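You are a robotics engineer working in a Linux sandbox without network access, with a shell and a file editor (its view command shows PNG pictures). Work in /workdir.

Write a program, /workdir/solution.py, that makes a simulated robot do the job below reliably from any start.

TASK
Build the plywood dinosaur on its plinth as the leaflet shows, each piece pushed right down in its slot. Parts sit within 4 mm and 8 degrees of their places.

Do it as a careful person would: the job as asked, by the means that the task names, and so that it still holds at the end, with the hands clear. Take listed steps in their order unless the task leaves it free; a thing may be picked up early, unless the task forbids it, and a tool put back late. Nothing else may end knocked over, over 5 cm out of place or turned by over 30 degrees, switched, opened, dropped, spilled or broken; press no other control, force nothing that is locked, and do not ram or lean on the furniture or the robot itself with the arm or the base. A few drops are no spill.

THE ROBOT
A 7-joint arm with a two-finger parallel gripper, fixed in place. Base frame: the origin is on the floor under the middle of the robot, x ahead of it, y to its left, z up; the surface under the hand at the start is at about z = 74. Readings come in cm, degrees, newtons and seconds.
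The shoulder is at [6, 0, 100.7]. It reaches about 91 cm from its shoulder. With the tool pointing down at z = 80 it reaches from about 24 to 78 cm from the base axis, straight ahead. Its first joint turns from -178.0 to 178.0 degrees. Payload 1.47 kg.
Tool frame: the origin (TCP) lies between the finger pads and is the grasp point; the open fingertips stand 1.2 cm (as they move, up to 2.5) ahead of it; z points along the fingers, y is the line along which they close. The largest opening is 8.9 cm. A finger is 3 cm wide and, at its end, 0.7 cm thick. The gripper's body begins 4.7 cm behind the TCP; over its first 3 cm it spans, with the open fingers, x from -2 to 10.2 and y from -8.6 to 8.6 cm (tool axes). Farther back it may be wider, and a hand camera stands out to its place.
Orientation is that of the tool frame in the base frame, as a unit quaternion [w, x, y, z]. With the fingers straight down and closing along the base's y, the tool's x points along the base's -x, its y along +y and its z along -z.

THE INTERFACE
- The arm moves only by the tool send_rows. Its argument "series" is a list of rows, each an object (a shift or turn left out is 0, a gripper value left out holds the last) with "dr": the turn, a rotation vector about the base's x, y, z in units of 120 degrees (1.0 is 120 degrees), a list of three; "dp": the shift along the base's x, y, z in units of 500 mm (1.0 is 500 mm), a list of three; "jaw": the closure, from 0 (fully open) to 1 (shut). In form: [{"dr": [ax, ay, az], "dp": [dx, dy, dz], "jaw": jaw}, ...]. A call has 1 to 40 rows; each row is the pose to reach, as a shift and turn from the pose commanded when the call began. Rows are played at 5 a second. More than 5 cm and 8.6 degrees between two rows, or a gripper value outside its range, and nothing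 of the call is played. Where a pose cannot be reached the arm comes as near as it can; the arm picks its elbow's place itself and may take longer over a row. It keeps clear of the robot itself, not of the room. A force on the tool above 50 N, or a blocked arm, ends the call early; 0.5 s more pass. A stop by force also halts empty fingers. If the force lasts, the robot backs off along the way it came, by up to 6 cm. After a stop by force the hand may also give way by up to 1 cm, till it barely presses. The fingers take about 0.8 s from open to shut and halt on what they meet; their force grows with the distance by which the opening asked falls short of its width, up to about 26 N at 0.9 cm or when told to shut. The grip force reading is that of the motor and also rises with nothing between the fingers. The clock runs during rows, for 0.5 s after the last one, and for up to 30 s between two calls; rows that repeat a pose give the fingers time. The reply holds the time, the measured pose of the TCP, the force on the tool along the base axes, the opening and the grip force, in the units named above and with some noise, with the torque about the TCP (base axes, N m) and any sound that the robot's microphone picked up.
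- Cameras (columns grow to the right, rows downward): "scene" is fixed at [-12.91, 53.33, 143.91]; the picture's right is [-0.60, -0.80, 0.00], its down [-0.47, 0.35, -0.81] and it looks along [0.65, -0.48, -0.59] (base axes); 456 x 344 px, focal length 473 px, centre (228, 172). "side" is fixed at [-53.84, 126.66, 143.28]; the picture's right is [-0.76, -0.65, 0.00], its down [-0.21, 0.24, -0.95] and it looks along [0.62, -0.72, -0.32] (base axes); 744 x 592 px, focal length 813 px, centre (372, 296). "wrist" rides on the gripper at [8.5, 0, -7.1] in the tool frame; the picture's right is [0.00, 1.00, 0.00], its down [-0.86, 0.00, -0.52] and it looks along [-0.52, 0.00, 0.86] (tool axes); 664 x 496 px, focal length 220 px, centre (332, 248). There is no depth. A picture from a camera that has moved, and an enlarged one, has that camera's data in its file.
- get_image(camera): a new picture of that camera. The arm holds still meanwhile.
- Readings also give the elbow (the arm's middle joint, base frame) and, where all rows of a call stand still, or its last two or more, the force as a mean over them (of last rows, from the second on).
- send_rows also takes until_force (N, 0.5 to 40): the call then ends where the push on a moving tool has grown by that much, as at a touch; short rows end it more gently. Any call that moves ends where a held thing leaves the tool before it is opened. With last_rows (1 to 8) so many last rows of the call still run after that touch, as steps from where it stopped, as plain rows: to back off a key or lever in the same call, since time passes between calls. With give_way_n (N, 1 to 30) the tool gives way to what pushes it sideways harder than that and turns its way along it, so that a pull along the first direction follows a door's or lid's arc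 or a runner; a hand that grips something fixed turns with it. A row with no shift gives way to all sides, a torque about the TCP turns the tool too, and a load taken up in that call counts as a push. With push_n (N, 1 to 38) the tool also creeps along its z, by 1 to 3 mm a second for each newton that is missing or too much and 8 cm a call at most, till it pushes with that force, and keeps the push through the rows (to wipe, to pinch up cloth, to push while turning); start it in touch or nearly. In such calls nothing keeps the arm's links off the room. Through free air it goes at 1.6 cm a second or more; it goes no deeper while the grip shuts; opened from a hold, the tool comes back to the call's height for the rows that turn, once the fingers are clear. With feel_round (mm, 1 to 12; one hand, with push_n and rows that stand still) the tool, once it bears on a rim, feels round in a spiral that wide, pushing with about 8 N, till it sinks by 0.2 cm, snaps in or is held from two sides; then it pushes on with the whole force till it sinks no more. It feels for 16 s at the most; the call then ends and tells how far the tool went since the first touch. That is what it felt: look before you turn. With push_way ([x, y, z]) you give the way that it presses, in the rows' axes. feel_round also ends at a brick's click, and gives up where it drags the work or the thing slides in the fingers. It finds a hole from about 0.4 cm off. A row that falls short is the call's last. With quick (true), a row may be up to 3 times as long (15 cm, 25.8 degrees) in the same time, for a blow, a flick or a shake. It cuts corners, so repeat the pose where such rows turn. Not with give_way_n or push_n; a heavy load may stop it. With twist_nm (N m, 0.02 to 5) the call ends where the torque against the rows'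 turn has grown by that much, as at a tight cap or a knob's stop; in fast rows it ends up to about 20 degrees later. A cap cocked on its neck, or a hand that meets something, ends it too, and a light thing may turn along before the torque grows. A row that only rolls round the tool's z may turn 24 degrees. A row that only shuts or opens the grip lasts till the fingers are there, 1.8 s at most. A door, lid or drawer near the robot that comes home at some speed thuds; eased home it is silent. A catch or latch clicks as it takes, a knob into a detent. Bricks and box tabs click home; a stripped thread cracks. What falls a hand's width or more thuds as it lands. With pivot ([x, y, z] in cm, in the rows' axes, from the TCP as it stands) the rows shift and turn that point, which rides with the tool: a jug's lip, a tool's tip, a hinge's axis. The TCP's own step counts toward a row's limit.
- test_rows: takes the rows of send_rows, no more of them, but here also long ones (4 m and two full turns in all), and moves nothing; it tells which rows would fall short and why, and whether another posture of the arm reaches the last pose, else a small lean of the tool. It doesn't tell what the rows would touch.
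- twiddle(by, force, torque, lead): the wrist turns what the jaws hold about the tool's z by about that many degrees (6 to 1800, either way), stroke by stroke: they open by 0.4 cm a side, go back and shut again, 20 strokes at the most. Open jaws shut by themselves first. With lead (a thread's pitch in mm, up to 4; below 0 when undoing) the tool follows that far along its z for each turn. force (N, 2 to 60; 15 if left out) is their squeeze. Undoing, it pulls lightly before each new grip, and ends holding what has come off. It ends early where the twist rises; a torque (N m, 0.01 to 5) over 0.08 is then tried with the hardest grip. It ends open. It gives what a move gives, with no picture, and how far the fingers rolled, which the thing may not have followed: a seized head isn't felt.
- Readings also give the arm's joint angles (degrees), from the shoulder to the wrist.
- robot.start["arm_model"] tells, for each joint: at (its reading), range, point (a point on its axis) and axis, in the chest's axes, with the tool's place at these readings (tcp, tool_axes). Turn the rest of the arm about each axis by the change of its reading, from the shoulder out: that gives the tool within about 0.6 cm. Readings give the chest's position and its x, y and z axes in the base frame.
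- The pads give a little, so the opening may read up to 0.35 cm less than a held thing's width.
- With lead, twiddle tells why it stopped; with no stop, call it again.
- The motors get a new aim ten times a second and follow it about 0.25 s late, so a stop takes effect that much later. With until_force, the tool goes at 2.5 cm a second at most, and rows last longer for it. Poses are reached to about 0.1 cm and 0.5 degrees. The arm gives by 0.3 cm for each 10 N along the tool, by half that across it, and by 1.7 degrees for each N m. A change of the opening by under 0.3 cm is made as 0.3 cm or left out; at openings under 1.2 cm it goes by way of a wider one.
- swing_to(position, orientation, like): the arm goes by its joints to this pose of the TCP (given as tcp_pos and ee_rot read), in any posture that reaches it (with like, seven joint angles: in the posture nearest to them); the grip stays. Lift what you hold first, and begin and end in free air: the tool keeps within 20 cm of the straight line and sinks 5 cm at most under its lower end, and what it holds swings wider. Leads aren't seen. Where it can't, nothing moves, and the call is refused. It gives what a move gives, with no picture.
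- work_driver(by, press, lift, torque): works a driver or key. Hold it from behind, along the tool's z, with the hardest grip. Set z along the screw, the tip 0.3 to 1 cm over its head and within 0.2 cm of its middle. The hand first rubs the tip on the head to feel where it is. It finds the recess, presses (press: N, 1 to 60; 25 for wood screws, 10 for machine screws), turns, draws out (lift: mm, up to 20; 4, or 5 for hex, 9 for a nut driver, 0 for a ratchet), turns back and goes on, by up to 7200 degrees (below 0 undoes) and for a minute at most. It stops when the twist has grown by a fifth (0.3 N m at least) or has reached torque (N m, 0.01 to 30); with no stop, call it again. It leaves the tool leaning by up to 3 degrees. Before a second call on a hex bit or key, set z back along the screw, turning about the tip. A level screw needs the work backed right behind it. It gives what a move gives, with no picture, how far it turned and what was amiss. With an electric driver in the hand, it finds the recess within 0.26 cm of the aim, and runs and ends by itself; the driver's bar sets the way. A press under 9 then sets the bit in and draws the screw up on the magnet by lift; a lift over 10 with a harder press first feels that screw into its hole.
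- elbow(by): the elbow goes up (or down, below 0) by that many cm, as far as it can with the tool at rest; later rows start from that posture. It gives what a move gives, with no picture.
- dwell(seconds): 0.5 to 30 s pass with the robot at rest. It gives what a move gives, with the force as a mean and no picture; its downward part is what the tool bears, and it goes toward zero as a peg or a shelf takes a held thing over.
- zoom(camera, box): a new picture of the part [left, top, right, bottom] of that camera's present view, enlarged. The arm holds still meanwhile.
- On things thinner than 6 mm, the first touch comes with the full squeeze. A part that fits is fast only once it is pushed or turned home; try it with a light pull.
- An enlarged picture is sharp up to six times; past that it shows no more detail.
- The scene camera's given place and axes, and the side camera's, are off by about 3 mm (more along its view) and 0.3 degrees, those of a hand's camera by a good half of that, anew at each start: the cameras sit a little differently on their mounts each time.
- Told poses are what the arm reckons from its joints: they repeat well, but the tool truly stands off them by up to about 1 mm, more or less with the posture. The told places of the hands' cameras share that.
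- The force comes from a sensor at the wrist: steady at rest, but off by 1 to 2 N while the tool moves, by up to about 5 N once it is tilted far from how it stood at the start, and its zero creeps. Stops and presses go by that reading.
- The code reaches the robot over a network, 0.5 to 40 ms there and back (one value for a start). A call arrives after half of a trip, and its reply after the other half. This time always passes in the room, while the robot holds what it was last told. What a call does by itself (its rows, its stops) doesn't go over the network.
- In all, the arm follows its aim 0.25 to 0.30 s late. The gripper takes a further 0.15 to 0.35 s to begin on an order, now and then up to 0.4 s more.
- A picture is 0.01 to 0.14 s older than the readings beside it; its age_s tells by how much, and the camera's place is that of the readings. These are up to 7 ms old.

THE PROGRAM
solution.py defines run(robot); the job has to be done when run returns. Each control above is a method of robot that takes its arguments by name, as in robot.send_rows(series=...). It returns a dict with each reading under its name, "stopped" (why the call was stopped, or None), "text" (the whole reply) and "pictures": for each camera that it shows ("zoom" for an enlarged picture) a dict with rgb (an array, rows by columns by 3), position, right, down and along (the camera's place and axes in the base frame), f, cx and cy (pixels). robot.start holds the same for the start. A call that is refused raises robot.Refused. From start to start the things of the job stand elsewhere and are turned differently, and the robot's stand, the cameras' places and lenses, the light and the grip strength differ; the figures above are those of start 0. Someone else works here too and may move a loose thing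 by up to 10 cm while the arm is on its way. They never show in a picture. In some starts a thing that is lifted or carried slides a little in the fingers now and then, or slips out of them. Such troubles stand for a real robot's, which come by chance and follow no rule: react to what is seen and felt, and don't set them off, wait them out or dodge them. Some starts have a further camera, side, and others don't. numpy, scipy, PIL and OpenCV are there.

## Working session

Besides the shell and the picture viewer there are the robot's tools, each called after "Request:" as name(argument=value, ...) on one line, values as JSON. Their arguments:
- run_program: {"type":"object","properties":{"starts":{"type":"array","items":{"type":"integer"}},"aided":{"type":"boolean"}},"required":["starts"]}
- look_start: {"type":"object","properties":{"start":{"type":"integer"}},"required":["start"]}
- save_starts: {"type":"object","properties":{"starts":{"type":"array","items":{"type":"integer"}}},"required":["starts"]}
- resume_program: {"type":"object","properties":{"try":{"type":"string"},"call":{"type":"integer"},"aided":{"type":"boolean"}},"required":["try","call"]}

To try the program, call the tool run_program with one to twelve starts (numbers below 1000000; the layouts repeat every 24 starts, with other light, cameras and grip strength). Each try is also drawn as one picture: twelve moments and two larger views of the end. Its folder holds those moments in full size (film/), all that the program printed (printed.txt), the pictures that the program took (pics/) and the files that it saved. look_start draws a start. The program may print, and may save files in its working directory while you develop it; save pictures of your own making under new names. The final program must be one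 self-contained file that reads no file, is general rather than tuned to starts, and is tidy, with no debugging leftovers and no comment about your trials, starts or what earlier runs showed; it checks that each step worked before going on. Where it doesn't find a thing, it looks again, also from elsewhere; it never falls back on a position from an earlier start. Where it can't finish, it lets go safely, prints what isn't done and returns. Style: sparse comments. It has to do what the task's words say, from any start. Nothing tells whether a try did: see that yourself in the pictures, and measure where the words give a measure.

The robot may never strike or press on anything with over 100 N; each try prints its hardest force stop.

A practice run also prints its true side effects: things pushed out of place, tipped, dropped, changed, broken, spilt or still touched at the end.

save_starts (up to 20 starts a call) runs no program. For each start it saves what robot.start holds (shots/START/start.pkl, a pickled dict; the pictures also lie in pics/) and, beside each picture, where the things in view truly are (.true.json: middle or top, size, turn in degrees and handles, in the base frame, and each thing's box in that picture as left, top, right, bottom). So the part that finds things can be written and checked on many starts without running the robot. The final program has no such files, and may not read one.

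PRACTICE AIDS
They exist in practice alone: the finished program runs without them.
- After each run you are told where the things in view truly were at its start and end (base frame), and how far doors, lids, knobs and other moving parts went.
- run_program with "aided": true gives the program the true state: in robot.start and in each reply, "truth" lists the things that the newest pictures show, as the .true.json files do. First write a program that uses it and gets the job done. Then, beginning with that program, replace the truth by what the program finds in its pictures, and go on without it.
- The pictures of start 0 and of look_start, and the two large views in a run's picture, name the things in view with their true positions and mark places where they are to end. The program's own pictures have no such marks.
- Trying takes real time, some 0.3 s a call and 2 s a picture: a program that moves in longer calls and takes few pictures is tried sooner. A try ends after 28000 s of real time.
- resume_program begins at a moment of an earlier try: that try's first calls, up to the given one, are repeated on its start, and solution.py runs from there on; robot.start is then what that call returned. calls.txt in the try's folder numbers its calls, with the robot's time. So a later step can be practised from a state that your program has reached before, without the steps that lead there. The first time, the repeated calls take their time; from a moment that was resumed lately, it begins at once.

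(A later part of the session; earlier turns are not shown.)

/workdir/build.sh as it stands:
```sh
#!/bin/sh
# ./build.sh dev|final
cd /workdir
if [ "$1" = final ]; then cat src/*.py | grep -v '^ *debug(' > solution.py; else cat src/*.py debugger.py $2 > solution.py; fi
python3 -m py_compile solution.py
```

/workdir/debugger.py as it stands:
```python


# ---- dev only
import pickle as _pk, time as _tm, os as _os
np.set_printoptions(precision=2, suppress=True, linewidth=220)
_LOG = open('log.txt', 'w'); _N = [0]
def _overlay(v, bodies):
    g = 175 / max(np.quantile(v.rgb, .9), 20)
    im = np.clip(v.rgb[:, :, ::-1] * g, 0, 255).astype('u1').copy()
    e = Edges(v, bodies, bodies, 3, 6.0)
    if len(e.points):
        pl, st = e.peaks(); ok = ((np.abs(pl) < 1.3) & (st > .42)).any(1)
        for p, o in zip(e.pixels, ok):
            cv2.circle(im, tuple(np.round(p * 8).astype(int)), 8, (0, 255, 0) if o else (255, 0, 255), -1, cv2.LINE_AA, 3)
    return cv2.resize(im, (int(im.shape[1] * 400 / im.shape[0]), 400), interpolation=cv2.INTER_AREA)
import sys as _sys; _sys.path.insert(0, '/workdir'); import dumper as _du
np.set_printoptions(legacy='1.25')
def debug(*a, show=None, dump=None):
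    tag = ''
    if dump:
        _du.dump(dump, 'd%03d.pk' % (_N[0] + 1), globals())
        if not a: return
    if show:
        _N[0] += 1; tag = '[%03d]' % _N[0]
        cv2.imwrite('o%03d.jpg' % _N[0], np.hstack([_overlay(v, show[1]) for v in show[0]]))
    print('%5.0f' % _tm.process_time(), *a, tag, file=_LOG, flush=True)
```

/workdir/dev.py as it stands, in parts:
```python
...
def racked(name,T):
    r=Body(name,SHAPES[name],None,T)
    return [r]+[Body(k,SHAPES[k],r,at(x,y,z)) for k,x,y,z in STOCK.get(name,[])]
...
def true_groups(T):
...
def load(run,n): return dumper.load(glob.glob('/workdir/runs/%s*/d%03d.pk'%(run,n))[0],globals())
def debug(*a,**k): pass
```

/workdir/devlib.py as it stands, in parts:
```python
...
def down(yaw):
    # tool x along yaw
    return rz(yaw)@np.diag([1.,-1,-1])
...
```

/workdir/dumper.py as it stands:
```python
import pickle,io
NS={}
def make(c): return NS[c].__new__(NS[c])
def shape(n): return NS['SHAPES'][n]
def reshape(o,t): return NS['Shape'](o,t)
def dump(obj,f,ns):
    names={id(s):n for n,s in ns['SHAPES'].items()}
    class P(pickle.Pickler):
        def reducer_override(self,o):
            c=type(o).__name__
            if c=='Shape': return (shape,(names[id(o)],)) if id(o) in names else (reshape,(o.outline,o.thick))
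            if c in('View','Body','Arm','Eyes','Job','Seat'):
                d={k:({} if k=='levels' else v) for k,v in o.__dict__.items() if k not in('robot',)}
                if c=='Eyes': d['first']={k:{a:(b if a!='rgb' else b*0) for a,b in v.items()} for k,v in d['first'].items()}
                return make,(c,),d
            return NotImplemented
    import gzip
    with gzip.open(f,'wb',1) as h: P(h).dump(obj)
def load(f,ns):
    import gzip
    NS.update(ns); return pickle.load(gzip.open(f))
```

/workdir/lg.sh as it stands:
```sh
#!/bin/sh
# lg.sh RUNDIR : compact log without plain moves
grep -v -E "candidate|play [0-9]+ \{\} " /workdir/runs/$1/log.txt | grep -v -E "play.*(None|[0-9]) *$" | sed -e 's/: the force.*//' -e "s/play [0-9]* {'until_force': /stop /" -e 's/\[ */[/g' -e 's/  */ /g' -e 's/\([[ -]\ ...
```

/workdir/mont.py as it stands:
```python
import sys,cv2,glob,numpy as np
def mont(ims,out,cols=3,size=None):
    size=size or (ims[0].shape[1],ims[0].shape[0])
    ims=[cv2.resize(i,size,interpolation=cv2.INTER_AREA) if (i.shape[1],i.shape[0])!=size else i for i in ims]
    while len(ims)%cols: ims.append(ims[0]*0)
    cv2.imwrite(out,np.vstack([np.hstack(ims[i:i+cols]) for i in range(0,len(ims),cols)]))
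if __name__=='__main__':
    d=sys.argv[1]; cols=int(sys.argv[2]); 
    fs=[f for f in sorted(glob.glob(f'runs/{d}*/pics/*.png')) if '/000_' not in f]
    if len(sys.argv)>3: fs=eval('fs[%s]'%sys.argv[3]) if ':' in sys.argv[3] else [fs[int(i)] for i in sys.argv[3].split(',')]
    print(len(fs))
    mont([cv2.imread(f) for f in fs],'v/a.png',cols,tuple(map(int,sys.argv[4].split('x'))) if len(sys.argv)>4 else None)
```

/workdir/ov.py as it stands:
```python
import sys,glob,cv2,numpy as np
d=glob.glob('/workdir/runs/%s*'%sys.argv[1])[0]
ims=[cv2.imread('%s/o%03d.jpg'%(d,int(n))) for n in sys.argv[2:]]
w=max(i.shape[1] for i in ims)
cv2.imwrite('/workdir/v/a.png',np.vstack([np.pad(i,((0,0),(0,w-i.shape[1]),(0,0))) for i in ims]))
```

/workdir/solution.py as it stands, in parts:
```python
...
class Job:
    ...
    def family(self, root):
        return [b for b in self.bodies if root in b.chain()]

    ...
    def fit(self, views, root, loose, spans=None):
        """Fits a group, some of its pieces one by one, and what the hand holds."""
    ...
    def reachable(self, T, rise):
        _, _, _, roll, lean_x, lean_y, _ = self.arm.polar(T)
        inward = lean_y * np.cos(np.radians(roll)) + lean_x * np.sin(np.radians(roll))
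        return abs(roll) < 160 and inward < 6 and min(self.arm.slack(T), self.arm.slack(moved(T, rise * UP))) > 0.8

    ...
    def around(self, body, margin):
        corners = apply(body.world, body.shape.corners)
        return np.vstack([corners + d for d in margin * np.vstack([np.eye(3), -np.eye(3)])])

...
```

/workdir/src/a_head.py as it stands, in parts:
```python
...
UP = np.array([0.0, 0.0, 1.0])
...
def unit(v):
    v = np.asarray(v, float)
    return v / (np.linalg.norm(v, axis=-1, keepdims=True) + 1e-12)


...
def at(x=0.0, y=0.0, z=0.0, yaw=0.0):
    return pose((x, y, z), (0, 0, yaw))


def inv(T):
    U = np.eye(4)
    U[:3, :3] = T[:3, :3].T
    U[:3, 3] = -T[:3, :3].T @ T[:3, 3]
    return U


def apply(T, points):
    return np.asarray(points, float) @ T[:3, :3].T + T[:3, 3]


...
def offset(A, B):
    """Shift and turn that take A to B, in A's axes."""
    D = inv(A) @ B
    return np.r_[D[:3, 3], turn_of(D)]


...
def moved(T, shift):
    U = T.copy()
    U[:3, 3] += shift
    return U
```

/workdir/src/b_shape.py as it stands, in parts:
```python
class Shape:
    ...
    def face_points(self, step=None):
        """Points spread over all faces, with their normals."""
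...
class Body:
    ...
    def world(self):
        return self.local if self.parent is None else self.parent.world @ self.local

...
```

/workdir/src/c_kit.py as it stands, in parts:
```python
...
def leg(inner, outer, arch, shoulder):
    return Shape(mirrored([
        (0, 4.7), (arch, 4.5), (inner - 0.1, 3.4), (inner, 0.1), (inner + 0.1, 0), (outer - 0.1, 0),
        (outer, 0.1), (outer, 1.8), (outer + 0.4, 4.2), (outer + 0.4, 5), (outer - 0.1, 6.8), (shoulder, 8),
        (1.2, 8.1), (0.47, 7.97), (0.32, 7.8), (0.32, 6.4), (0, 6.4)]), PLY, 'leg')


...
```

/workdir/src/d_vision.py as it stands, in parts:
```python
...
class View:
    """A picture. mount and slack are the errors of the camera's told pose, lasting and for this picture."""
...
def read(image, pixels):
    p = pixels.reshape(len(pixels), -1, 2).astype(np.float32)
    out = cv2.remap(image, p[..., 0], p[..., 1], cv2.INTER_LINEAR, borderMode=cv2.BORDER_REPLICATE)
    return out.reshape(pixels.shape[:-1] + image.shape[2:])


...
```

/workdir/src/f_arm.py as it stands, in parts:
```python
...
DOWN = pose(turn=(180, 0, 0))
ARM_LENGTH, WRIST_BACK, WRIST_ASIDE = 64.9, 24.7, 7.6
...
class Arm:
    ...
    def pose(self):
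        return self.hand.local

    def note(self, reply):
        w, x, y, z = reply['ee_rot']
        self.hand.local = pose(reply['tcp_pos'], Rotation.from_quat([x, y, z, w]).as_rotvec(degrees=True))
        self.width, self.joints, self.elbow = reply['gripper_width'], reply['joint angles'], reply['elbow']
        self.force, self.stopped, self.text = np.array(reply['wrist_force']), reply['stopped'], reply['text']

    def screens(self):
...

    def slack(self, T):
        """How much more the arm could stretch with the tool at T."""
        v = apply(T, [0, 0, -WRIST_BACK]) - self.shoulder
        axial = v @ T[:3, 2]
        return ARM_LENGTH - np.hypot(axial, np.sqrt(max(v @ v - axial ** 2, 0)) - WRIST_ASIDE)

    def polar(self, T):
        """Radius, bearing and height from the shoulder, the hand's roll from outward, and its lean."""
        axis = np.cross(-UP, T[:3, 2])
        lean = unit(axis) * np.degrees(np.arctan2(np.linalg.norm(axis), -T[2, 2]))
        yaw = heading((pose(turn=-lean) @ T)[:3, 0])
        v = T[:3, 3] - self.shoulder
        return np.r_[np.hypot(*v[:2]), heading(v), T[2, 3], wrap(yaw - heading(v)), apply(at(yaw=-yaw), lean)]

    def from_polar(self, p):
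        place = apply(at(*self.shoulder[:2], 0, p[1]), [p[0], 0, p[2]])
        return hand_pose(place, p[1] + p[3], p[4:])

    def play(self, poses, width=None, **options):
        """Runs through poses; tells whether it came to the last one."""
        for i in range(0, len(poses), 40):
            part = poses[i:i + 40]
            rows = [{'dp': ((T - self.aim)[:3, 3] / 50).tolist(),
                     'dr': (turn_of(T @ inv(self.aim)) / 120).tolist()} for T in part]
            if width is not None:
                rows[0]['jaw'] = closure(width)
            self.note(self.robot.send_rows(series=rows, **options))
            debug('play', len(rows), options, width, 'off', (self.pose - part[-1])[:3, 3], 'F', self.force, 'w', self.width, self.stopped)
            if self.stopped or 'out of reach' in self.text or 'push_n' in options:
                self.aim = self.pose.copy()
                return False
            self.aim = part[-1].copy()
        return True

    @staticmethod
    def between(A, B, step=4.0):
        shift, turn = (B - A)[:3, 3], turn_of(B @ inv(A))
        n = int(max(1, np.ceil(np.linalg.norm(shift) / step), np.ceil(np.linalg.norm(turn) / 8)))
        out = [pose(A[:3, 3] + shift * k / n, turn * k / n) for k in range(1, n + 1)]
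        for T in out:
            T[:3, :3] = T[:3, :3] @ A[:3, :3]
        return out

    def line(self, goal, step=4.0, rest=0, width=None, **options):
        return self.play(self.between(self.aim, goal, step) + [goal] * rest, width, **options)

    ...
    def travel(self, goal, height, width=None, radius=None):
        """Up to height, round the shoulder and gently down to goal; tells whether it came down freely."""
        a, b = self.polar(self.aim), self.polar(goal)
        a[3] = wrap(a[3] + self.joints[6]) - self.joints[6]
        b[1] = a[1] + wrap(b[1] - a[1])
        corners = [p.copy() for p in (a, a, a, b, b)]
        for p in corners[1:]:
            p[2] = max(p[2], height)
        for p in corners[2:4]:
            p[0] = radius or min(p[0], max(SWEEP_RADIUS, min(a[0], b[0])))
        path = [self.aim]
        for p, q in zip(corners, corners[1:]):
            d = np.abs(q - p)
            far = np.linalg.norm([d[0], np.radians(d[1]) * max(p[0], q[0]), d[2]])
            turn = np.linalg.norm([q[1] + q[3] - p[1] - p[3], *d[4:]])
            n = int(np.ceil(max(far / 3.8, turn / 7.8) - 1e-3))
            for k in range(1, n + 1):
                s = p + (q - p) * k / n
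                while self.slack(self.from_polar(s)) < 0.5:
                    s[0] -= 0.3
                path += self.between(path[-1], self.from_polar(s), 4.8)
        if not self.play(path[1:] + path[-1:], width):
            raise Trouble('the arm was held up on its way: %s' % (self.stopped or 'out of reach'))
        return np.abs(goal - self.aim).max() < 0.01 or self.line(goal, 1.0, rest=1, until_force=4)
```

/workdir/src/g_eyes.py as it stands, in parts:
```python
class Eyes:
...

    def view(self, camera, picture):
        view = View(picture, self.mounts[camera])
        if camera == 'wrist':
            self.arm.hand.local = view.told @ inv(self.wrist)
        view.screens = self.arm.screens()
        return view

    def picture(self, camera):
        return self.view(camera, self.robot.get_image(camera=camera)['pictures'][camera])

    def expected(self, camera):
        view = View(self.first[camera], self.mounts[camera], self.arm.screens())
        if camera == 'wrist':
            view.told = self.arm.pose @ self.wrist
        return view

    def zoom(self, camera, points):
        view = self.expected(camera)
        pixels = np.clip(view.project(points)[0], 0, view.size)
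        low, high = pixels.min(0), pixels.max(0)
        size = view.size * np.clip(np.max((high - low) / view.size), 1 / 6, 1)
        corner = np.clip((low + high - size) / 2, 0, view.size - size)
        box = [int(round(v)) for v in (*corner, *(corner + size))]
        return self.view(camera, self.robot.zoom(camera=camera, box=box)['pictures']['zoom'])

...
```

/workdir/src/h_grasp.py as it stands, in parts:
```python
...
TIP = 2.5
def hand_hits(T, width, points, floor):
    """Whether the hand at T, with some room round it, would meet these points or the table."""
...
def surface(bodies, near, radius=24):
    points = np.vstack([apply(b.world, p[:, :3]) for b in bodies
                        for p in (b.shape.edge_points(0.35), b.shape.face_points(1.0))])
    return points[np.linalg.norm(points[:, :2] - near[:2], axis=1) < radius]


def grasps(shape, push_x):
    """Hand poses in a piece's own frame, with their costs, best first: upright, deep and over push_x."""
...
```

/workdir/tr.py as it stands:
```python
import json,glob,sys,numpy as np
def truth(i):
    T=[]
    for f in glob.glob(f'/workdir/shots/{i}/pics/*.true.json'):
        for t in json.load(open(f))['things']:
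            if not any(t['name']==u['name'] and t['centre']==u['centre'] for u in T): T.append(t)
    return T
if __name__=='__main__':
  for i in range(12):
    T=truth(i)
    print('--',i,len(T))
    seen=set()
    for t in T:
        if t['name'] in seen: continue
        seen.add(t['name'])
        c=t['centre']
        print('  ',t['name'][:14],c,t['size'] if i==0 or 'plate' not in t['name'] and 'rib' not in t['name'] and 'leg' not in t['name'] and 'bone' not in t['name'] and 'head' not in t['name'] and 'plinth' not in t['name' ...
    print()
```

```bash
cd /workdir; ./lg.sh 012_start3 | grep -E "calib|=====|gap|wigg|TROUBLE" | cut -c1-100 | tr '\n' ' ' | sed 's/=====/\n/g'; echo; ./lg.sh 012_start4 | grep -E "calib|=====|gap|wigg|TROUBLE|reloc" | cut -c1-100 | tr '\n' ' ' | sed 's/=====/\n/g' | cut -c1-330
```

```text
calibrated table 74.08907905729252 {'scene': array([.25, -.1 , .37, .28, .21, .27]), 'wrist': array( 
 narrow leg  gap [-.05 .04 .98] [-.7 .1 .3]  wiggled [-.02 .03 .83] [-.6 .3 .1]  gap [-.07 -.01 -.03] [-.1 -.1 .5]  
 wide leg  gap [.05 .04 1.1] [-.7 -.3 .7]  wiggled [-.02 -.02 .89] [-3.3 -1.8 1.8]  gap [-.06 -.05 -.01] [-1. .1 .8]  
 fern  gap [.01 .1 .99] [. -.3 .1]  wiggled [.02 .04 .87] [-2.5 . 1.]  gap [.01 .06 .01] [-.7 -1.2 4.6]  
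 backbone  gap [.05 -.08 .01] [-.1 .2 -.3]  
 head  gap [.02 .05 -.06] [-.2 .2 1.3]  
 small rib  gap [.02 -. 1.17] [.1 -.3 .]  wiggled [.01 .07 .97] [-.3 -.6 .2]  gap [.02 -.01 -.04] [-.9 -.9 3.1]  
 large rib  gap [.04 .08 -.07] [-.1 -.1 3.]  
 large rib  gap [.03 -.02 -.04] [-.1 .1 2.8]  
 small rib  gap [.06 .03 -.05] [-.9 -1.1 4.5]  
 yellow plate  gap [.06 .04 -.08] [.4 .6 2.6]  
 yellow plate  gap [.08 .05 -.06] [-.3 -.8 4.]  
 orange plate  gap [.03 .02 -.07] [-.1 .4 2.4]  
 orange plate  gap [.04 .01 -.09] [-.7 .1 3.5]  
 orange plate  gap [.04 .03 -.09] [-.1 .6 3.8]  
 orange plate  gap [.02 .01 -.12] [-.5 .5 2.2]  
 yellow plate  gap [.04 .02 -.09] [-.2 .9 3.5]  
 yellow plate  TROUBLE no grasp suits the yellow plate  
calibrated table 74.01140616178509 {'scene': array([-.03, .05, .1 , -.02, -.03, .09]), 'wrist': arra 
 narrow leg  gap [.08 .03 1.08] [.4 . 1.2]  wiggled [-. .02 .89] [.5 .3 -.1]  gap [.07 .05 .09] [.2 -.2 -.1]  
 wide leg  gap [.03 .03 1.12] [.7 .2 1.]  wiggled [.01 -.01 1.13] [1.6 .5 3.8]  gap [.03 .02 1.11] [1. .5 1.]  wiggled [.04 -.01 .94] [2.6 2.4 -1.]  gap [.08 .05 .11] [.9 .5 .9]  
 fern  gap [-.04 .01 .07] [.8 .5 1.1]  
 backbone  gap [.03 .05 .08] [.6 .4 1.1]  
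 head  gap [-.06 -.05 1.29] [-.2 .1 1.4]  wiggled [-.02 -.14 1.17] [.3 .1 1.3]  gap [-.05 -.14 1.05] [.4 .1 .2]  wiggled [-.07 -.07 .9] [.2 .2 -.1]  gap [-.01 -.09 .04] [.4 .4 .6]  
 small rib  gap [-.01 .03 .] [1. .3 1.3]  
 large rib  gap [-.05 -.01 1.43] [-.1 -.2 1.]  wiggled [-.1 -.05 1.42] [.1 . 3.1]  gap [-.05 -.03 1.43] [. -.1 1.4]  wiggled [-.03 .02 1.42] [.2 -.4 3.8]  gap [-.05 -.01 1.42] [. -.2 1.2]  wiggled [-.03 -.03 1.41] [. -.1 4.1]  gap [-.02 .05 1.4] [.1 -.1 1.5]  
 large rib  gap [. .01 .] [1.3 .5 4.]  
 small rib  gap [.05 -.04 .01] [1.7 1. 3.8]  
 yellow plate  gap [.08 -.03 .01] [.8 .6 1.]  
 yellow plate  gap [-.11 .03 -.07] [-.8 -.7 4.1]  
 orange plate  gap [-.09 -.09 -.29] [-.1 -.1 -.1]  
 orange plate  gap [-.16 -. .66] [.2 -.2 1.]  wiggled [-.09 -.1 .62] [-.2 .1 3.]  gap [-.1 -.02 .59] [.5 . 1.9]  wiggled [-.07 -.02 .57] [.3 -.1 3.6]  gap [-.1 .03 .59] [.6 . 1.8]  wiggled [-.05 -.06 .58] [.3 -.4 3.2]  gap [-.06 -.04 .6] [.6 .1 1.6]  
 orange plate  gap [.02 .06 .01] [.8 .4 2.7]  
 orange plate  gap [-.06 -.01 -.08] [-.6 . 3.1]  
 yellow plate  gap [.03 -. .02] [1.1 .1 3.5]  
 yellow plate  gap [-.09 .01 .75] [. . .1]  wiggled [.01 -.08 .62] [-.1 . .]  gap [-.07 .01 -.05] [-.3 -.3 3.2]  
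 tail spikes  gap [.07 -.02 .04] [.7 .4 .9]  
 tail spikes  gap [-. .06 -.09] [. .9 1.7]  
```

```bash
cd /workdir; ./lg.sh 012_start4 | grep -v "^stop" | sed -n '/= head/,/= small/p;/= large/,/= large/p' | head -24 | cut -c1-150; python3 ov.py 012_start4 15 20 21
```

```text
===== head 
grasp head cost 2.85 [-.2 . 1.7] [. -. -1.] turn 0 [48.46 90.92 78.21 -141.47 . -. .] 
pick fit [.02 .02 .09 .01 -.04 -.27] [.79 .79 .93 .92 .79 .79 .93 .92] [014]
place fit hold [.09 .03 .04 .11 -.33 .17] base [.06 -.04 .06 . -.03 -.03] [.68 .83 .79 .91 .86 .8 .39 .78] [015]
gap [-.06 -.05 1.29] [-.2 .1 1.4] 
wiggled [-.02 -.14 1.17] [.3 .1 1.3] 
gap [-.05 -.14 1.05] [.4 .1 .2] 
wiggled [-.07 -.07 .9] [.2 .2 -.1] 
gap [-.01 -.09 .04] [.4 .4 .6] 
seated [.03 .01 .04 -.08 -2.86 -.06] [.86 .75 .95 .89 .87 .79 .95 .87] [016]
===== small rib 
===== large rib 
grasp large rib cost 3.23 [-2.5 . 5.1] [. . -1.] turn 0 [68.29 82.93 82.45 53.72 .04 -.05 .] 
pick fit [.05 -.11 -.01 -.01 -.02 -.16] [.74 .79 .79 .9 .85 .84 .73 .89] [020]
place fit hold [-.11 -.03 .08 .07 .67 .1] base [.01 .03 .02 .1 -.03 .07] [.78 .78 .66 .9 .74 .77 .86 .81] [021]
gap [-.05 -.01 1.43] [-.1 -.2 1.] 
wiggled [-.1 -.05 1.42] [.1 . 3.1] 
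gap [-.05 -.03 1.43] [. -.1 1.4] 
wiggled [-.03 .02 1.42] [.2 -.4 3.8] 
gap [-.05 -.01 1.42] [. -.2 1.2] 
wiggled [-.03 -.03 1.41] [. -.1 4.1] 
gap [-.02 .05 1.4] [.1 -.1 1.5] 
seated [.08 .03 .02 .26 .13 .33] [.38 .05 .55 .68 .71 .54 .81 .67] [022]
===== large rib 
```

View /workdir/v/a.png

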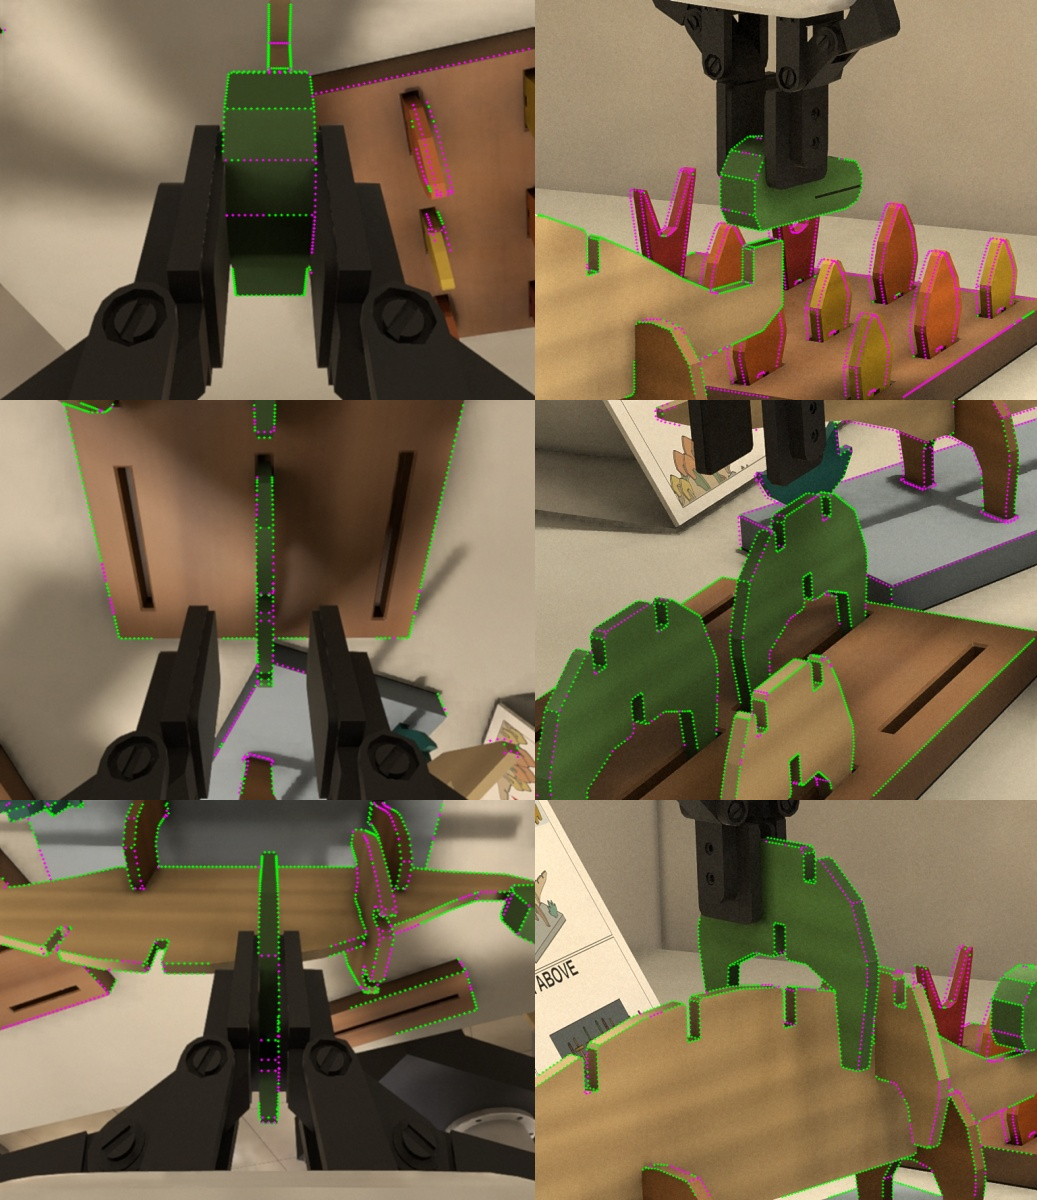

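```bash
cd /workdir; grep -n "gap" runs/012_start4/log.txt | sed -n 11,14p; python3 - <<'E'
L=open('/workdir/runs/012_start4/log.txt').read().split('\n')
i=[k for k,l in enumerate(L) if '[021]' in l][0]
print('\n'.join(l[:130] for l in L[i-4:i+8]))
E
grep -n zoom runs/012_start4/calls.txt | sed -n 37,42p | cut -c1-120; head -3 runs/012_start4/calls.txt | cut -c1-200
```

```text
165:   20 gap [-0.01  0.03  0.  ] [1.  0.3 1.3] 
183:   23 gap [-0.05 -0.01  1.43] [-0.1 -0.2  1. ] 
188:   23 gap [-0.05 -0.03  1.43] [ 0.  -0.1  1.4] 
193:   23 gap [-0.05 -0.01  1.42] [ 0.  -0.2  1.2] 
   22 play 1 {} 0 off [-0.01 -0.06 -0.03] F [0.8 0.3 0.1] w 0.61 None 
   22 play 4 {} None off [-0.11 -0.02  0.04] F [-0.4 -0.2 -0.3] w 0.61 None 
   22 play 23 {} None off [-0.06 -0.04  0.02] F [-0.1 -0.2 -0.4] w 0.61 None 
   22 play 8 {'until_force': 4} None off [-0.1  -0.02 -0.02] F [-0.2 -0.1 -0.2] w 0.61 None 
   23 place fit hold [-0.11 -0.03  0.08  0.07  0.67  0.1 ] base [ 0.01  0.03  0.02  0.1  -0.03  0.07] [0.78 0.78 0.66 0.9  0.74 0.
   23 play 2 {} None off [-0.06 -0.05 -0.05] F [-0.1 -0.1 -0.4] w 0.61 None 
   23 play 23 {'until_force': 5.0} None off [-0.05 -0.01  1.63] F [-0.2 -0.3  0.6] w 0.61 stopped in row 18: the force on the tool
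   23 gap [-0.05 -0.01  1.43] [-0.1 -0.2  1. ] 
   23 play 12 {} None off [-0.05 -0.04  0.14] F [ 0.  -0.1  2.7] w 0.61 None 
   23 wiggled [-0.1  -0.05  1.42] [0.1 0.  3.1] 
   23 play 1 {} None off [-0.05 -0.04  0.09] F [ 0.  -0.2  2.6] w 0.61 None 
   23 play 9 {'until_force': 5.0} None off [-0.   -0.02  1.77] F [-0.1 -0.2  1. ] w 0.61 stopped in row 4: the force on the tool c
132:132 250.0 s zoom
133:133 250.1 s zoom
140:140 264.7 s zoom
141:141 264.8 s zoom
155:155 288.2 s zoom
156:156 288.3 s zoom
1 2.1 s send_rows
2 2.1 s get_image
3 6.5 s send_rows
```

```bash
cd /workdir; cat > main.py <<'E'
def run(robot):
    job,views,root,loose=_du.load('/workdir/runs/012_start4/d021.pk',globals())
    job.fit(views,root,loose)
    arm=job.arm; arm.robot=job.eyes.robot=robot
    arm.note(robot.start); arm.aim=arm.pose.copy()
    piece=job.family(job.hold)[0]; seat=[s for s in job.seats if s.piece is None][0]
    for i in range(6):
        r=robot.dwell(seconds=.5); debug(r['tcp_pos'],r['ee_rot'],r['wrist_force'],r['moment'])
    frame=job.around(piece,0)
    views=[job.eyes.zoom(c,frame) for c in ('wrist','side','scene')]
    debug('before',offset(seat.world,piece.world),show=(views,job.bodies))
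    h=job.hold.local
    job.fit(views,root,loose)
    debug('after',offset(h,job.hold.local),offset(seat.world,piece.world),show=(views,job.bodies))
E
./build.sh dev main.py
```

```text
(no output)
```

Request:
resume_program(try="012_start4", call=143, aided=true)

```text
start 4: the program ran to its end; ended at 277 s after 9 calls; force stops 0; side effects: dino rib2 is still touched; picture: runs/013_start4/film.png
truly, at the start (base frame, cm): dinosaur plinth middle [34.1, 50.2, 75.0], turned 114.0 degrees; narrow leg piece middle [12.2, 79.0, 78.8], turned -43.0 degrees; wide leg piece middle [20.6, 71.1, 78.8], turned -43.0 degrees; backbone piece middle [22.5, 28.9, 79.4], turned -39.0 degrees; head piece middle [4.5, 49.4, 75.7], turned -51.0 degrees; small rib piece middle [3.6, 69.2, 78.3], turned -43.0 degrees; yellow back plate middle [45.8, 26.8, 77.1], turned -51.0 degrees; yellow back plate middle [54.8, 24.4, 77.1], turned -51.0 degrees; large rib piece middle [7.9, 74.1, 79.0], turned -43.0 degrees; orange back plate middle [50.5, 21.0, 77.7], turned -51.0 degrees; orange back plate middle [50.1, 30.3, 77.7], turned -51.0 degrees; large rib piece middle [16.3, 66.2, 79.0], turned -43.0 degrees; orange back plate middle [59.5, 18.5, 77.7], turned -51.0 degrees; orange back plate middle [59.1, 27.8, 77.7], turned -51.0 degrees; small rib piece middle [11.7, 61.6, 78.3], turned -43.0 degrees; yellow back plate middle [55.2, 15.1, 77.1], turned -51.0 degrees
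truly, at the end (base frame, cm): dinosaur plinth middle [34.0, 50.1, 75.0], turned 114.0 degrees; narrow leg piece middle [38.0, 40.9, 78.8], turned -156.0 degrees; wide leg piece middle [32.0, 54.7, 78.8], turned -156.0 degrees; backbone piece middle [33.2, 51.9, 84.3], turned 114.0 degrees; head piece middle [41.6, 32.7, 84.8], turned 114.0 degrees; small rib piece middle [3.4, 69.0, 78.3], turned -44.0 degrees; yellow back plate middle [45.7, 26.7, 77.1], turned -51.0 degrees; yellow back plate middle [54.7, 24.3, 77.1], turned -51.0 degrees; large rib piece middle [7.7, 73.9, 79.0], turned -44.0 degrees; orange back plate middle [50.4, 20.8, 77.7], turned -51.0 degrees; orange back plate middle [50.0, 30.1, 77.7], turned -51.0 degrees; large rib piece middle [34.8, 47.7, 87.2], turned -156.0 degrees; orange back plate middle [59.4, 18.5, 77.7], turned -51.0 degrees; orange back plate middle [59.0, 27.7, 77.7], turned -51.0 degrees; small rib piece middle [37.0, 43.2, 84.8], turned -156.0 degrees; yellow back plate middle [55.1, 15.0, 77.1], turned -51.0 degrees
```

```bash
cd /workdir; cat runs/013*/log.txt; python3 ov.py 013 1 2
```

```text
    1 [37.12, 48.72, 90.57] [0.005, 0.978, 0.206, -0.011] [-0.3, -0.3, 0.1] [0.04, -0.04, 0.0] 
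    1 [37.12, 48.72, 90.57] [0.005, 0.978, 0.206, -0.011] [-0.2, -0.3, 0.0] [0.04, -0.02, 0.01] 
    1 [37.12, 48.72, 90.57] [0.005, 0.978, 0.206, -0.011] [-0.3, -0.2, 0.0] [0.04, -0.04, 0.01] 
    1 [37.12, 48.72, 90.57] [0.005, 0.978, 0.206, -0.011] [-0.3, -0.2, 0.1] [0.02, -0.04, 0.01] 
    1 [37.12, 48.72, 90.57] [0.005, 0.978, 0.206, -0.011] [-0.2, -0.2, 0.0] [0.04, -0.02, 0.0] 
    1 [37.12, 48.72, 90.57] [0.005, 0.978, 0.206, -0.011] [-0.2, -0.2, 0.1] [0.03, -0.02, 0.0] 
    1 before [ 0.29  0.09  1.4   0.51 -0.61  0.04] [001]
    2 after [ 0.01  0.    0.01 -0.12  0.02  0.03] [ 0.29  0.05  1.4   0.41 -0.59  0.06] [002]
```

View /workdir/v/a.png

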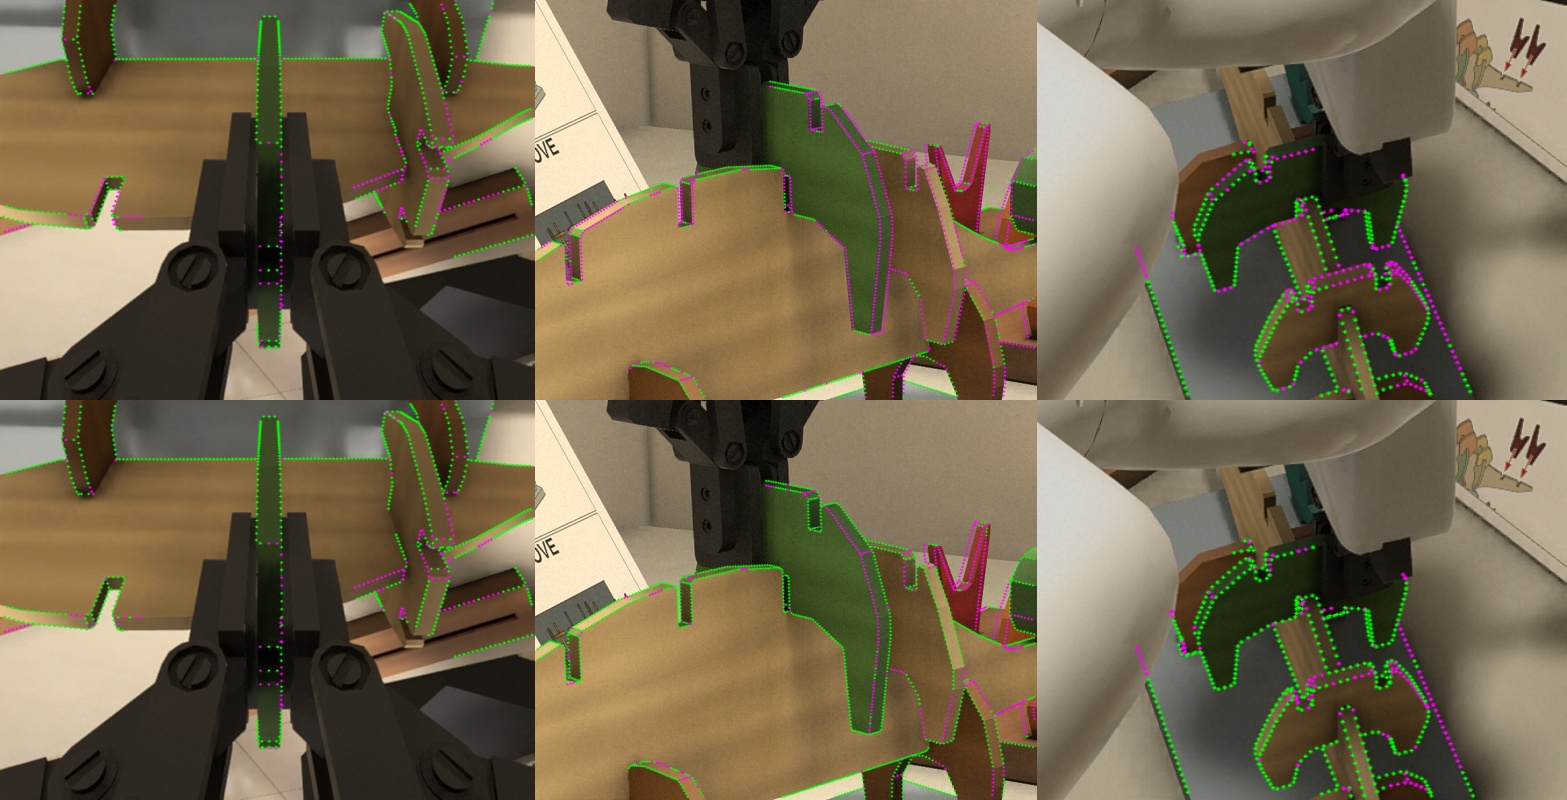

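```bash
cd /workdir; cat > t5.py <<'E'
from dev import *
import json
job,views,root,loose=load('012_start4',21)
arm=job.arm
print('aim vs camera-derived at hover',offset(arm.aim,arm.pose))
job.fit(views,root,loose)
piece=job.family(job.hold)[0]; seat=[s for s in job.seats if s.piece is None][0]
home=seat.world@inv(piece.world)@arm.pose
print('aim->home',offset(arm.aim,home))
R=pose([37.12,48.72,90.57],Rotation.from_quat([.978,.206,-.011,.005]).as_rotvec(degrees=True))
print('home->reading',offset(home,R))
j=json.load(open(sorted(glob.glob('runs/013*/pics/*zoom.json'))[0]));print(j)
j=dict(j,rgb=np.zeros((2,2,3)),cx=0,cy=0,f=1)
try:
  C=View(j,None).told@inv(job.eyes.wrist);print('reading->camera-derived',offset(R,C))
except Exception as e: print(e)
print(job.eyes.wrist, offset(np.eye(4),job.eyes.mounts['wrist'].local))
E
python3 t5.py
```

```text
aim vs camera-derived at hover [-0.27  0.    0.05 -0.11 -0.74 -0.02]
aim->home [-0.11  0.03  4.26  0.11 -0.76  0.03]
home->reading [-0.03 -0.   -1.42 -0.4  -0.64 -0.06]
{'position': [44.93, 52.22, 97.46], 'right': [0.4043, -0.9147, 0.0061], 'down': [-0.7726, -0.338, 0.5374], 'along': [-0.4895, -0.2221, -0.8433], 'f': 543.8, 'cx': 335.7, 'cy': 85.1, 'age_s': 0.032}
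reading->camera-derived [-0.2   0.02  0.06 -0.11  0.03  0.02]
[[ 0.   -0.86 -0.52  8.59]
 [ 1.    0.   -0.   -0.02]
 [ 0.   -0.52  0.86 -7.14]
 [ 0.    0.    0.    1.  ]] [ 0.02 -0.05  0.02 -0.08  0.05  0.  ]
```

```bash
cd /workdir; cat > t5.py <<'E'
from dev import *
job,views,root,loose=load('012_start3',50)
job.fit(views,root,loose)
seat=[s for s in job.seats if s.piece is None][0]
piece=[b for b in job.bodies if b.name==seat.kind and job.root(b).name!='plinth'][0]
others=[b for b in job.bodies if b is not piece]
nh,nt=surface(others,piece.middle),surface(others,seat.world[:3,3])
for cost,G in grasps(piece.shape,0)[:8]:
    print('%.2f'%cost,apply(G,[0,0,TIP]),job.reachable(piece.world@G,9.5),hand_hits(piece.world@G,2.6,nh,74),[(job.reachable(seat.world@at(yaw=t)@G,6),hand_hits(seat.world@at(yaw=t)@G,1.8,nt,74),job.arm.polar(seat.world@at(yaw=t)@G)[3].round()) for t in (0,180)],job.arm.polar(piece.world@G)[[0,3]])
# start 1 far leg
G0=true_groups(truth(1)); bodies=[]
for k in G0: bodies+=racked(k,G0[k])
job.bodies=bodies; leg=[b for b in bodies if b.name=='narrow leg'][0]
nh=surface([b for b in bodies if b is not leg],leg.middle)
best={}
for cost,G in grasps(leg.shape,0):
    T=leg.world@G; p=job.arm.polar(T)
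    if abs(p[3])<90 and p[5]<0 and not hand_hits(T,2.6,nh,74):
        s=(round(job.arm.slack(T),1),round(job.arm.slack(moved(T,2*UP)),1),round(job.arm.slack(moved(T,9.5*UP)),1),apply(G,[0,0,TIP]).round(1).tolist(),round(cost,1))
        best[round(p[5])]=max(best.get(round(p[5]),s),s)
for k in sorted(best): print(k,best[k])
E
python3 t5.py
```

```text
Traceback (most recent call last):
  File "/workdir/t5.py", line 2, in <module>
    job,views,root,loose=load('012_start3',50)
                         ~~~~^^^^^^^^^^^^^^^^^
  File "/workdir/dev.py", line 39, in load
    def load(run,n): return dumper.load(glob.glob('/workdir/runs/%s*/d%03d.pk'%(run,n))[0],globals())
                                        ~~~~~~~~~~~~~~~~~~~~~~~~~~~~~~~~~~~~~~~~~~~~~~~^^^
IndexError: list index out of range
```

```bash
cd /workdir; sed -i "s/'012_start3',50/'012_start3',49/" t5.py; python3 t5.py
```

```text
1.46 [0.  0.  1.3] True True [(np.True_, True, np.float64(-86.0)), (np.True_, True, np.float64(94.0))] [ 65.84 -72.84]
1.46 [0.  0.  1.1] True True [(np.True_, True, np.float64(-86.0)), (np.True_, True, np.float64(94.0))] [ 65.84 -72.84]
1.46 [0.  0.  1.3] True True [(np.True_, True, np.float64(94.0)), (np.True_, True, np.float64(-86.0))] [ 65.84 107.16]
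1.46 [0.  0.  1.1] True True [(np.True_, True, np.float64(94.0)), (np.True_, True, np.float64(-86.0))] [ 65.84 107.16]
1.58 [0.  0.  1.5] True True [(np.True_, True, np.float64(-86.0)), (np.True_, True, np.float64(94.0))] [ 65.84 -72.84]
1.58 [0.  0.  1.5] True True [(np.True_, True, np.float64(94.0)), (np.True_, True, np.float64(-86.0))] [ 65.84 107.16]
1.78 [0.5 0.  1.3] True True [(np.True_, True, np.float64(-85.0)), (np.True_, True, np.float64(94.0))] [ 65.99 -72.43]
1.78 [0.5 0.  1.1] True True [(np.True_, True, np.float64(-85.0)), (np.True_, True, np.float64(94.0))] [ 65.99 -72.43]
-45 (np.float64(-0.1), np.float64(-0.0), np.float64(-0.4), [3.0, 0.0, 5.7], np.float64(12.1))
-36 (np.float64(-1.2), np.float64(-1.2), np.float64(-1.7), [3.0, 0.0, 4.5], np.float64(8.8))
-27 (np.float64(-2.5), np.float64(-2.5), np.float64(-3.3), [3.5, 0.0, 4.5], np.float64(9.9))
-18 (np.float64(-4.3), np.float64(-4.4), np.float64(-5.3), [3.5, 0.0, 4.3], np.float64(7.7))
-9 (np.float64(-6.1), np.float64(-6.2), np.float64(-7.3), [4.0, 0.0, 4.3], np.float64(8.3))
```

```bash
cd /workdir; cat > t5.py <<'E'
from dev import *
job,views,root,loose=load('012_start3',49)
job.fit(views,root,loose)
seat=[s for s in job.seats if s.piece is None][0]
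piece=[b for b in job.bodies if b.name==seat.kind and job.root(b).name!='plinth'][0]
others=[b for b in job.bodies if b is not piece]
print(piece.world[:3,3],job.root(piece).world)
for cost,G in grasps(piece.shape,0)[:60:6]:
    print('%.2f'%cost,apply(G,[0,0,TIP]),[b.name for b in others if hand_hits(piece.world@G,2.6,surface([b],piece.middle),74)],[b.name for b in others if hand_hits(seat.world@G,1.8,surface([b],seat.world[:3,3]),74)])
G0=true_groups(truth(1)); leg=racked('rib rack',G0['rib rack'])[1]
for t in range(27,91,9):
    G=pose((2.5,0,6),(0,t,0))@at(yaw=180)@DOWN@at(z=-TIP); T=leg.world@G
    print(t,job.arm.polar(T)[3:6],[round(job.arm.slack(moved(T,h*UP)),1) for h in (0,2,9.5)])
E
python3 t5.py
```

```text
[67.73 22.88 74.97] [[ 0.61  0.79 -0.   70.12]
 [-0.79  0.61  0.   15.26]
 [ 0.    0.    1.   74.07]
 [ 0.    0.    0.    1.  ]]
1.46 [0.  0.  1.3] ['head'] ['small rib', 'yellow plate', 'backbone']
1.78 [0.5 0.  1.3] ['head'] ['small rib', 'yellow plate', 'backbone']
1.78 [-0.5  0.   1.3] ['narrow leg', 'backbone', 'head'] ['small rib', 'yellow plate', 'backbone']
1.91 [-0.5  0.   1.5] ['head'] ['small rib', 'yellow plate']
2.17 [-1.   0.   1.3] ['head'] ['small rib', 'yellow plate']
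2.23 [-0.5  0.   1.7] ['head'] ['small rib']
2.30 [-0.5  0.   1.1] ['plate rack', 'tail spikes', 'head'] ['small rib', 'orange plate', 'orange plate', 'yellow plate', 'backbone']
2.39 [0.  0.  1.3] ['plate rack', 'backbone', 'head'] ['small rib', 'yellow plate']
2.42 [1.  0.  1.3] ['backbone', 'head'] ['small rib', 'yellow plate', 'backbone']
2.45 [0.5 0.  2.1] ['backbone', 'head'] ['small rib']
27 [ 56.35  -0.   -27.  ] [np.float64(-3.0), np.float64(-3.1), np.float64(-4.0)]
36 [ 56.54   0.   -36.  ] [np.float64(-1.4), np.float64(-1.5), np.float64(-2.2)]
45 [ 56.72   0.   -45.  ] [np.float64(-0.2), np.float64(-0.2), np.float64(-0.6)]
54 [ 56.87   0.   -54.  ] [np.float64(0.5), np.float64(0.7), np.float64(0.6)]
63 [ 57.   0. -63.] [np.float64(0.9), np.float64(1.1), np.float64(1.4)]
72 [ 57.09   0.   -72.  ] [np.float64(0.9), np.float64(1.2), np.float64(1.9)]
81 [ 57.14   0.   -81.  ] [np.float64(0.4), np.float64(0.8), np.float64(1.9)]
90 [ 57.16   0.   -90.  ] [np.float64(-0.4), np.float64(0.1), np.float64(1.5)]
```

```bash
cd /workdir && cat > src/h_grasp.py <<'E'
# ---------------------------------------------------------------- choosing a grasp

TIP = 2.5


class Relief:
    """The heights of some bodies round a place, as seen from above."""
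    CELL, SIZE = 0.25, 320

    def __init__(self, bodies, centre, floor):
        self.corner = centre[:2] - self.CELL * self.SIZE / 2
        self.fine = np.full((self.SIZE, self.SIZE), floor, np.float32)
        for body in bodies:
            p, T = body.shape.face_points(0.17), body.world
            p = apply(T, p[p[:, 3:] @ T[2, :3] > 0.05, :3])
            np.maximum.at(self.fine, self.cells(p), p[:, 2].astype(np.float32))
        self.coarse = cv2.dilate(self.fine, np.ones((7, 7), np.uint8))

    def cells(self, points):
        return tuple(np.clip((points[..., i] - self.corner[i]) / self.CELL, 0, self.SIZE - 1).astype(int)
                     for i in (0, 1))

    def under(self, poses, points, heights):
        """For each pose, whether all the points that it carries stand above the heights."""
        p = np.float32(points) @ np.float32(poses[:, :3, :3].transpose(0, 2, 1)) + np.float32(poses[:, None, :3, 3])
        return np.all(p[..., 2] > heights[self.cells(p)], 1)

    def admits(self, poses, width):
        """At which of these poses the hand can come straight down."""
        w = width / 2
        fingers = skin([(-1.75, 1.75, w + 0.85, TIP - 2.8, TIP + 0.25), (-0.9, 0.9, w + 1.5, TIP - 1, TIP - 0.6)], 0.4)
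        palm = skin([(-1.3, 1.3, w + 2.4, -4, TIP - 3.2), (-2.2, 10.2, 6.2, -7.5, -4.1), (-6.5, 10.2, 6.5, -16, -7.5),
                     (-6.5, 6.5, 6.5, -30, -16)], 1.6)
        free = self.under(poses, fingers, self.fine)
        free[free] = self.under(poses[free], palm, self.coarse)
        return free


def skin(boxes, step):
    """Points on the ends and the x sides of boxes: x from, x to, half of y, z from, z to."""
    def spaced(a, b):
        return np.linspace(a, b, int(np.ceil((b - a) / step)) + 1)
    points = []
    for x0, x1, y, z0, z1 in boxes:
        points += itertools.product(spaced(x0, x1), spaced(-y, y), [z1])
        points += itertools.product([x0, x1], spaced(-y, y), spaced(z0, z1)[:-1:2])
    return np.array(points)


def grasps(shape, push_x):
    """Hand poses in a piece's own frame and their costs; upright, deep and over push_x is cheap."""
    if 'grasps' not in shape.cache:
        face = shape.face_points(0.2)
        face = face[face[:, 4] > 0.5, :3]
        top = face[np.abs(face[:, 0] - push_x) < 1.6, 2].max()
        found = []
        for tilt, side, x, z in itertools.product(range(-72, 73, 9), (0, 180), push_x + np.arange(-3.5, 3.6, 0.5),
                                                  top - np.arange(0.4, 3.9, 0.2)):
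            G = pose((x, 0, z), (0, tilt, 0)) @ at(yaw=side) @ DOWN @ at(z=-TIP)
            p = apply(inv(G), face)
            held = (np.abs(p[:, 0]) < 1.6) & (p[:, 2] < TIP)
            area = 0.04 * held.sum()
            if area > 1.8 and p[held, 2].min() > TIP - 3.3 and p[:, 2].min() > -4 and G[2, 0] > -0.5:
                lever = abs(face[held, 0].mean() - push_x)
                found.append((abs(tilt) / 12 + 0.7 * lever + 12 / area, G))
        found.sort(key=lambda g: g[0])
        shape.cache['grasps'] = tuple(np.array(part) for part in zip(*found))
    return shape.cache['grasps']


E
python3 - <<'E'
s=open('/workdir/src/f_arm.py').read()
a=s.index('    def slack(');b=s.index('    def polar(')
s=s[:a]+'''    def slack(self, T):
        """How much more the arm could stretch with the tool at T."""
        v = T[..., :3, 3] - WRIST_BACK * T[..., :3, 2] - self.shoulder
        axial = np.sum(v * T[..., :3, 2], -1)
        across = np.sqrt(np.maximum(np.sum(v * v, -1) - axial ** 2, 0))
        return ARM_LENGTH - np.hypot(axial, across - WRIST_ASIDE)

    def strain(self, poses, rise):
        """A cost for each pose, infinite where the arm can't take it or can't rise from it."""
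        out = unit((poses[:, :3, 3] - self.shoulder) * [1, 1, 0])
        y, z = poses[:, :3, 1], poses[:, :3, 2]
        roll = np.abs(np.degrees(np.arctan2(np.sum(y * out, 1), np.cross(y, out)[:, 2])))
        tilt = np.degrees(np.arccos(np.clip(-z[:, 2], -1, 1)))
        slack = np.minimum(self.slack(poses), self.slack(at(z=rise) @ poses))
        possible = (roll + tilt / 2 < 160) & (np.sum(z * out, 1) > -0.17) & (slack > 0.7)
        return np.where(possible, roll / 600 + 0.25 * np.maximum(2.5 - slack, 0), np.inf)

'''+s[b:]
s=s.replace('''            if self.stopped or 'out of reach' in self.text or 'push_n' in options:
                self.aim = self.pose.copy()
                return False
''','''            if self.stopped or 'out of reach' in self.text:
                self.settle()
                return False
''')
s=s.replace('''    @staticmethod
    def between''','''    def settle(self):
        """Reckons the next rows from where the hand is read to be, which takes out its standing error."""
        self.aim = self.pose.copy()

    @staticmethod
    def between''')
s=s.replace('''        return np.abs(goal - self.aim).max() < 0.01 or self.line(''','''        self.settle()
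        return corners[-1][2] - b[2] < 0.1 or self.line(''')
open('/workdir/src/f_arm.py','w').write(s)

s=open('/workdir/src/g_eyes.py').read()
s=s.replace('''    def view(self, camera, picture):
        view = View(picture, self.mounts[camera])
        if camera == 'wrist':
            self.arm.hand.local = view.told @ inv(self.wrist)
        view.screens = self.arm.screens()
        return view

    def picture(self, camera):
        return self.view(camera, self.robot.get_image(camera=camera)['pictures'][camera])
''','''    def view(self, camera, picture):
        view = View(picture, self.mounts[camera], self.arm.screens())
        if camera == 'wrist':
            debug('  camera', offset(self.wrist, inv(self.arm.pose) @ view.told))
            self.wrist = inv(self.arm.pose) @ view.told
        return view

    def taken(self, camera, reply, name):
        debug('  drift', offset(self.arm.pose, pose(reply['tcp_pos'], Rotation.from_quat(np.roll(reply['ee_rot'], -1)).as_rotvec(degrees=True))) if 'tcp_pos' in reply else list(reply))
        self.arm.note(reply)
        return self.view(camera, reply['pictures'][name])

    def picture(self, camera):
        return self.taken(camera, self.robot.get_image(camera=camera), camera)
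''').replace("return self.view(camera, self.robot.zoom(camera=camera, box=box)['pictures']['zoom'])","return self.taken(camera, self.robot.zoom(camera=camera, box=box), 'zoom')")
open('/workdir/src/g_eyes.py','w').write(s)
E
cat > main.py <<'E'
def run(robot):
    arm=Arm(robot); eyes=Eyes(robot,arm)
    eyes.picture('wrist')
    for r,b,roll,lean,z in [(50,40,90,0,103),(48,0,0,-45,103),(50,-20,-90,0,103),(60,10,0,0,100),(40,10,140,0,100)]:
        arm.travel(arm.from_polar([r,b,z,roll,0,lean,0]),103)
        eyes.picture('wrist'); eyes.zoom('wrist',np.array([arm.pose[:3,3]]))
        g=arm.from_polar([r,b,z-1,roll,0,lean,0])
        for k in range(3):
            arm.settle(); arm.line(g,rest=1); debug('err',offset(g,arm.pose))
E
./build.sh dev main.py
```

```text
(no output)
```

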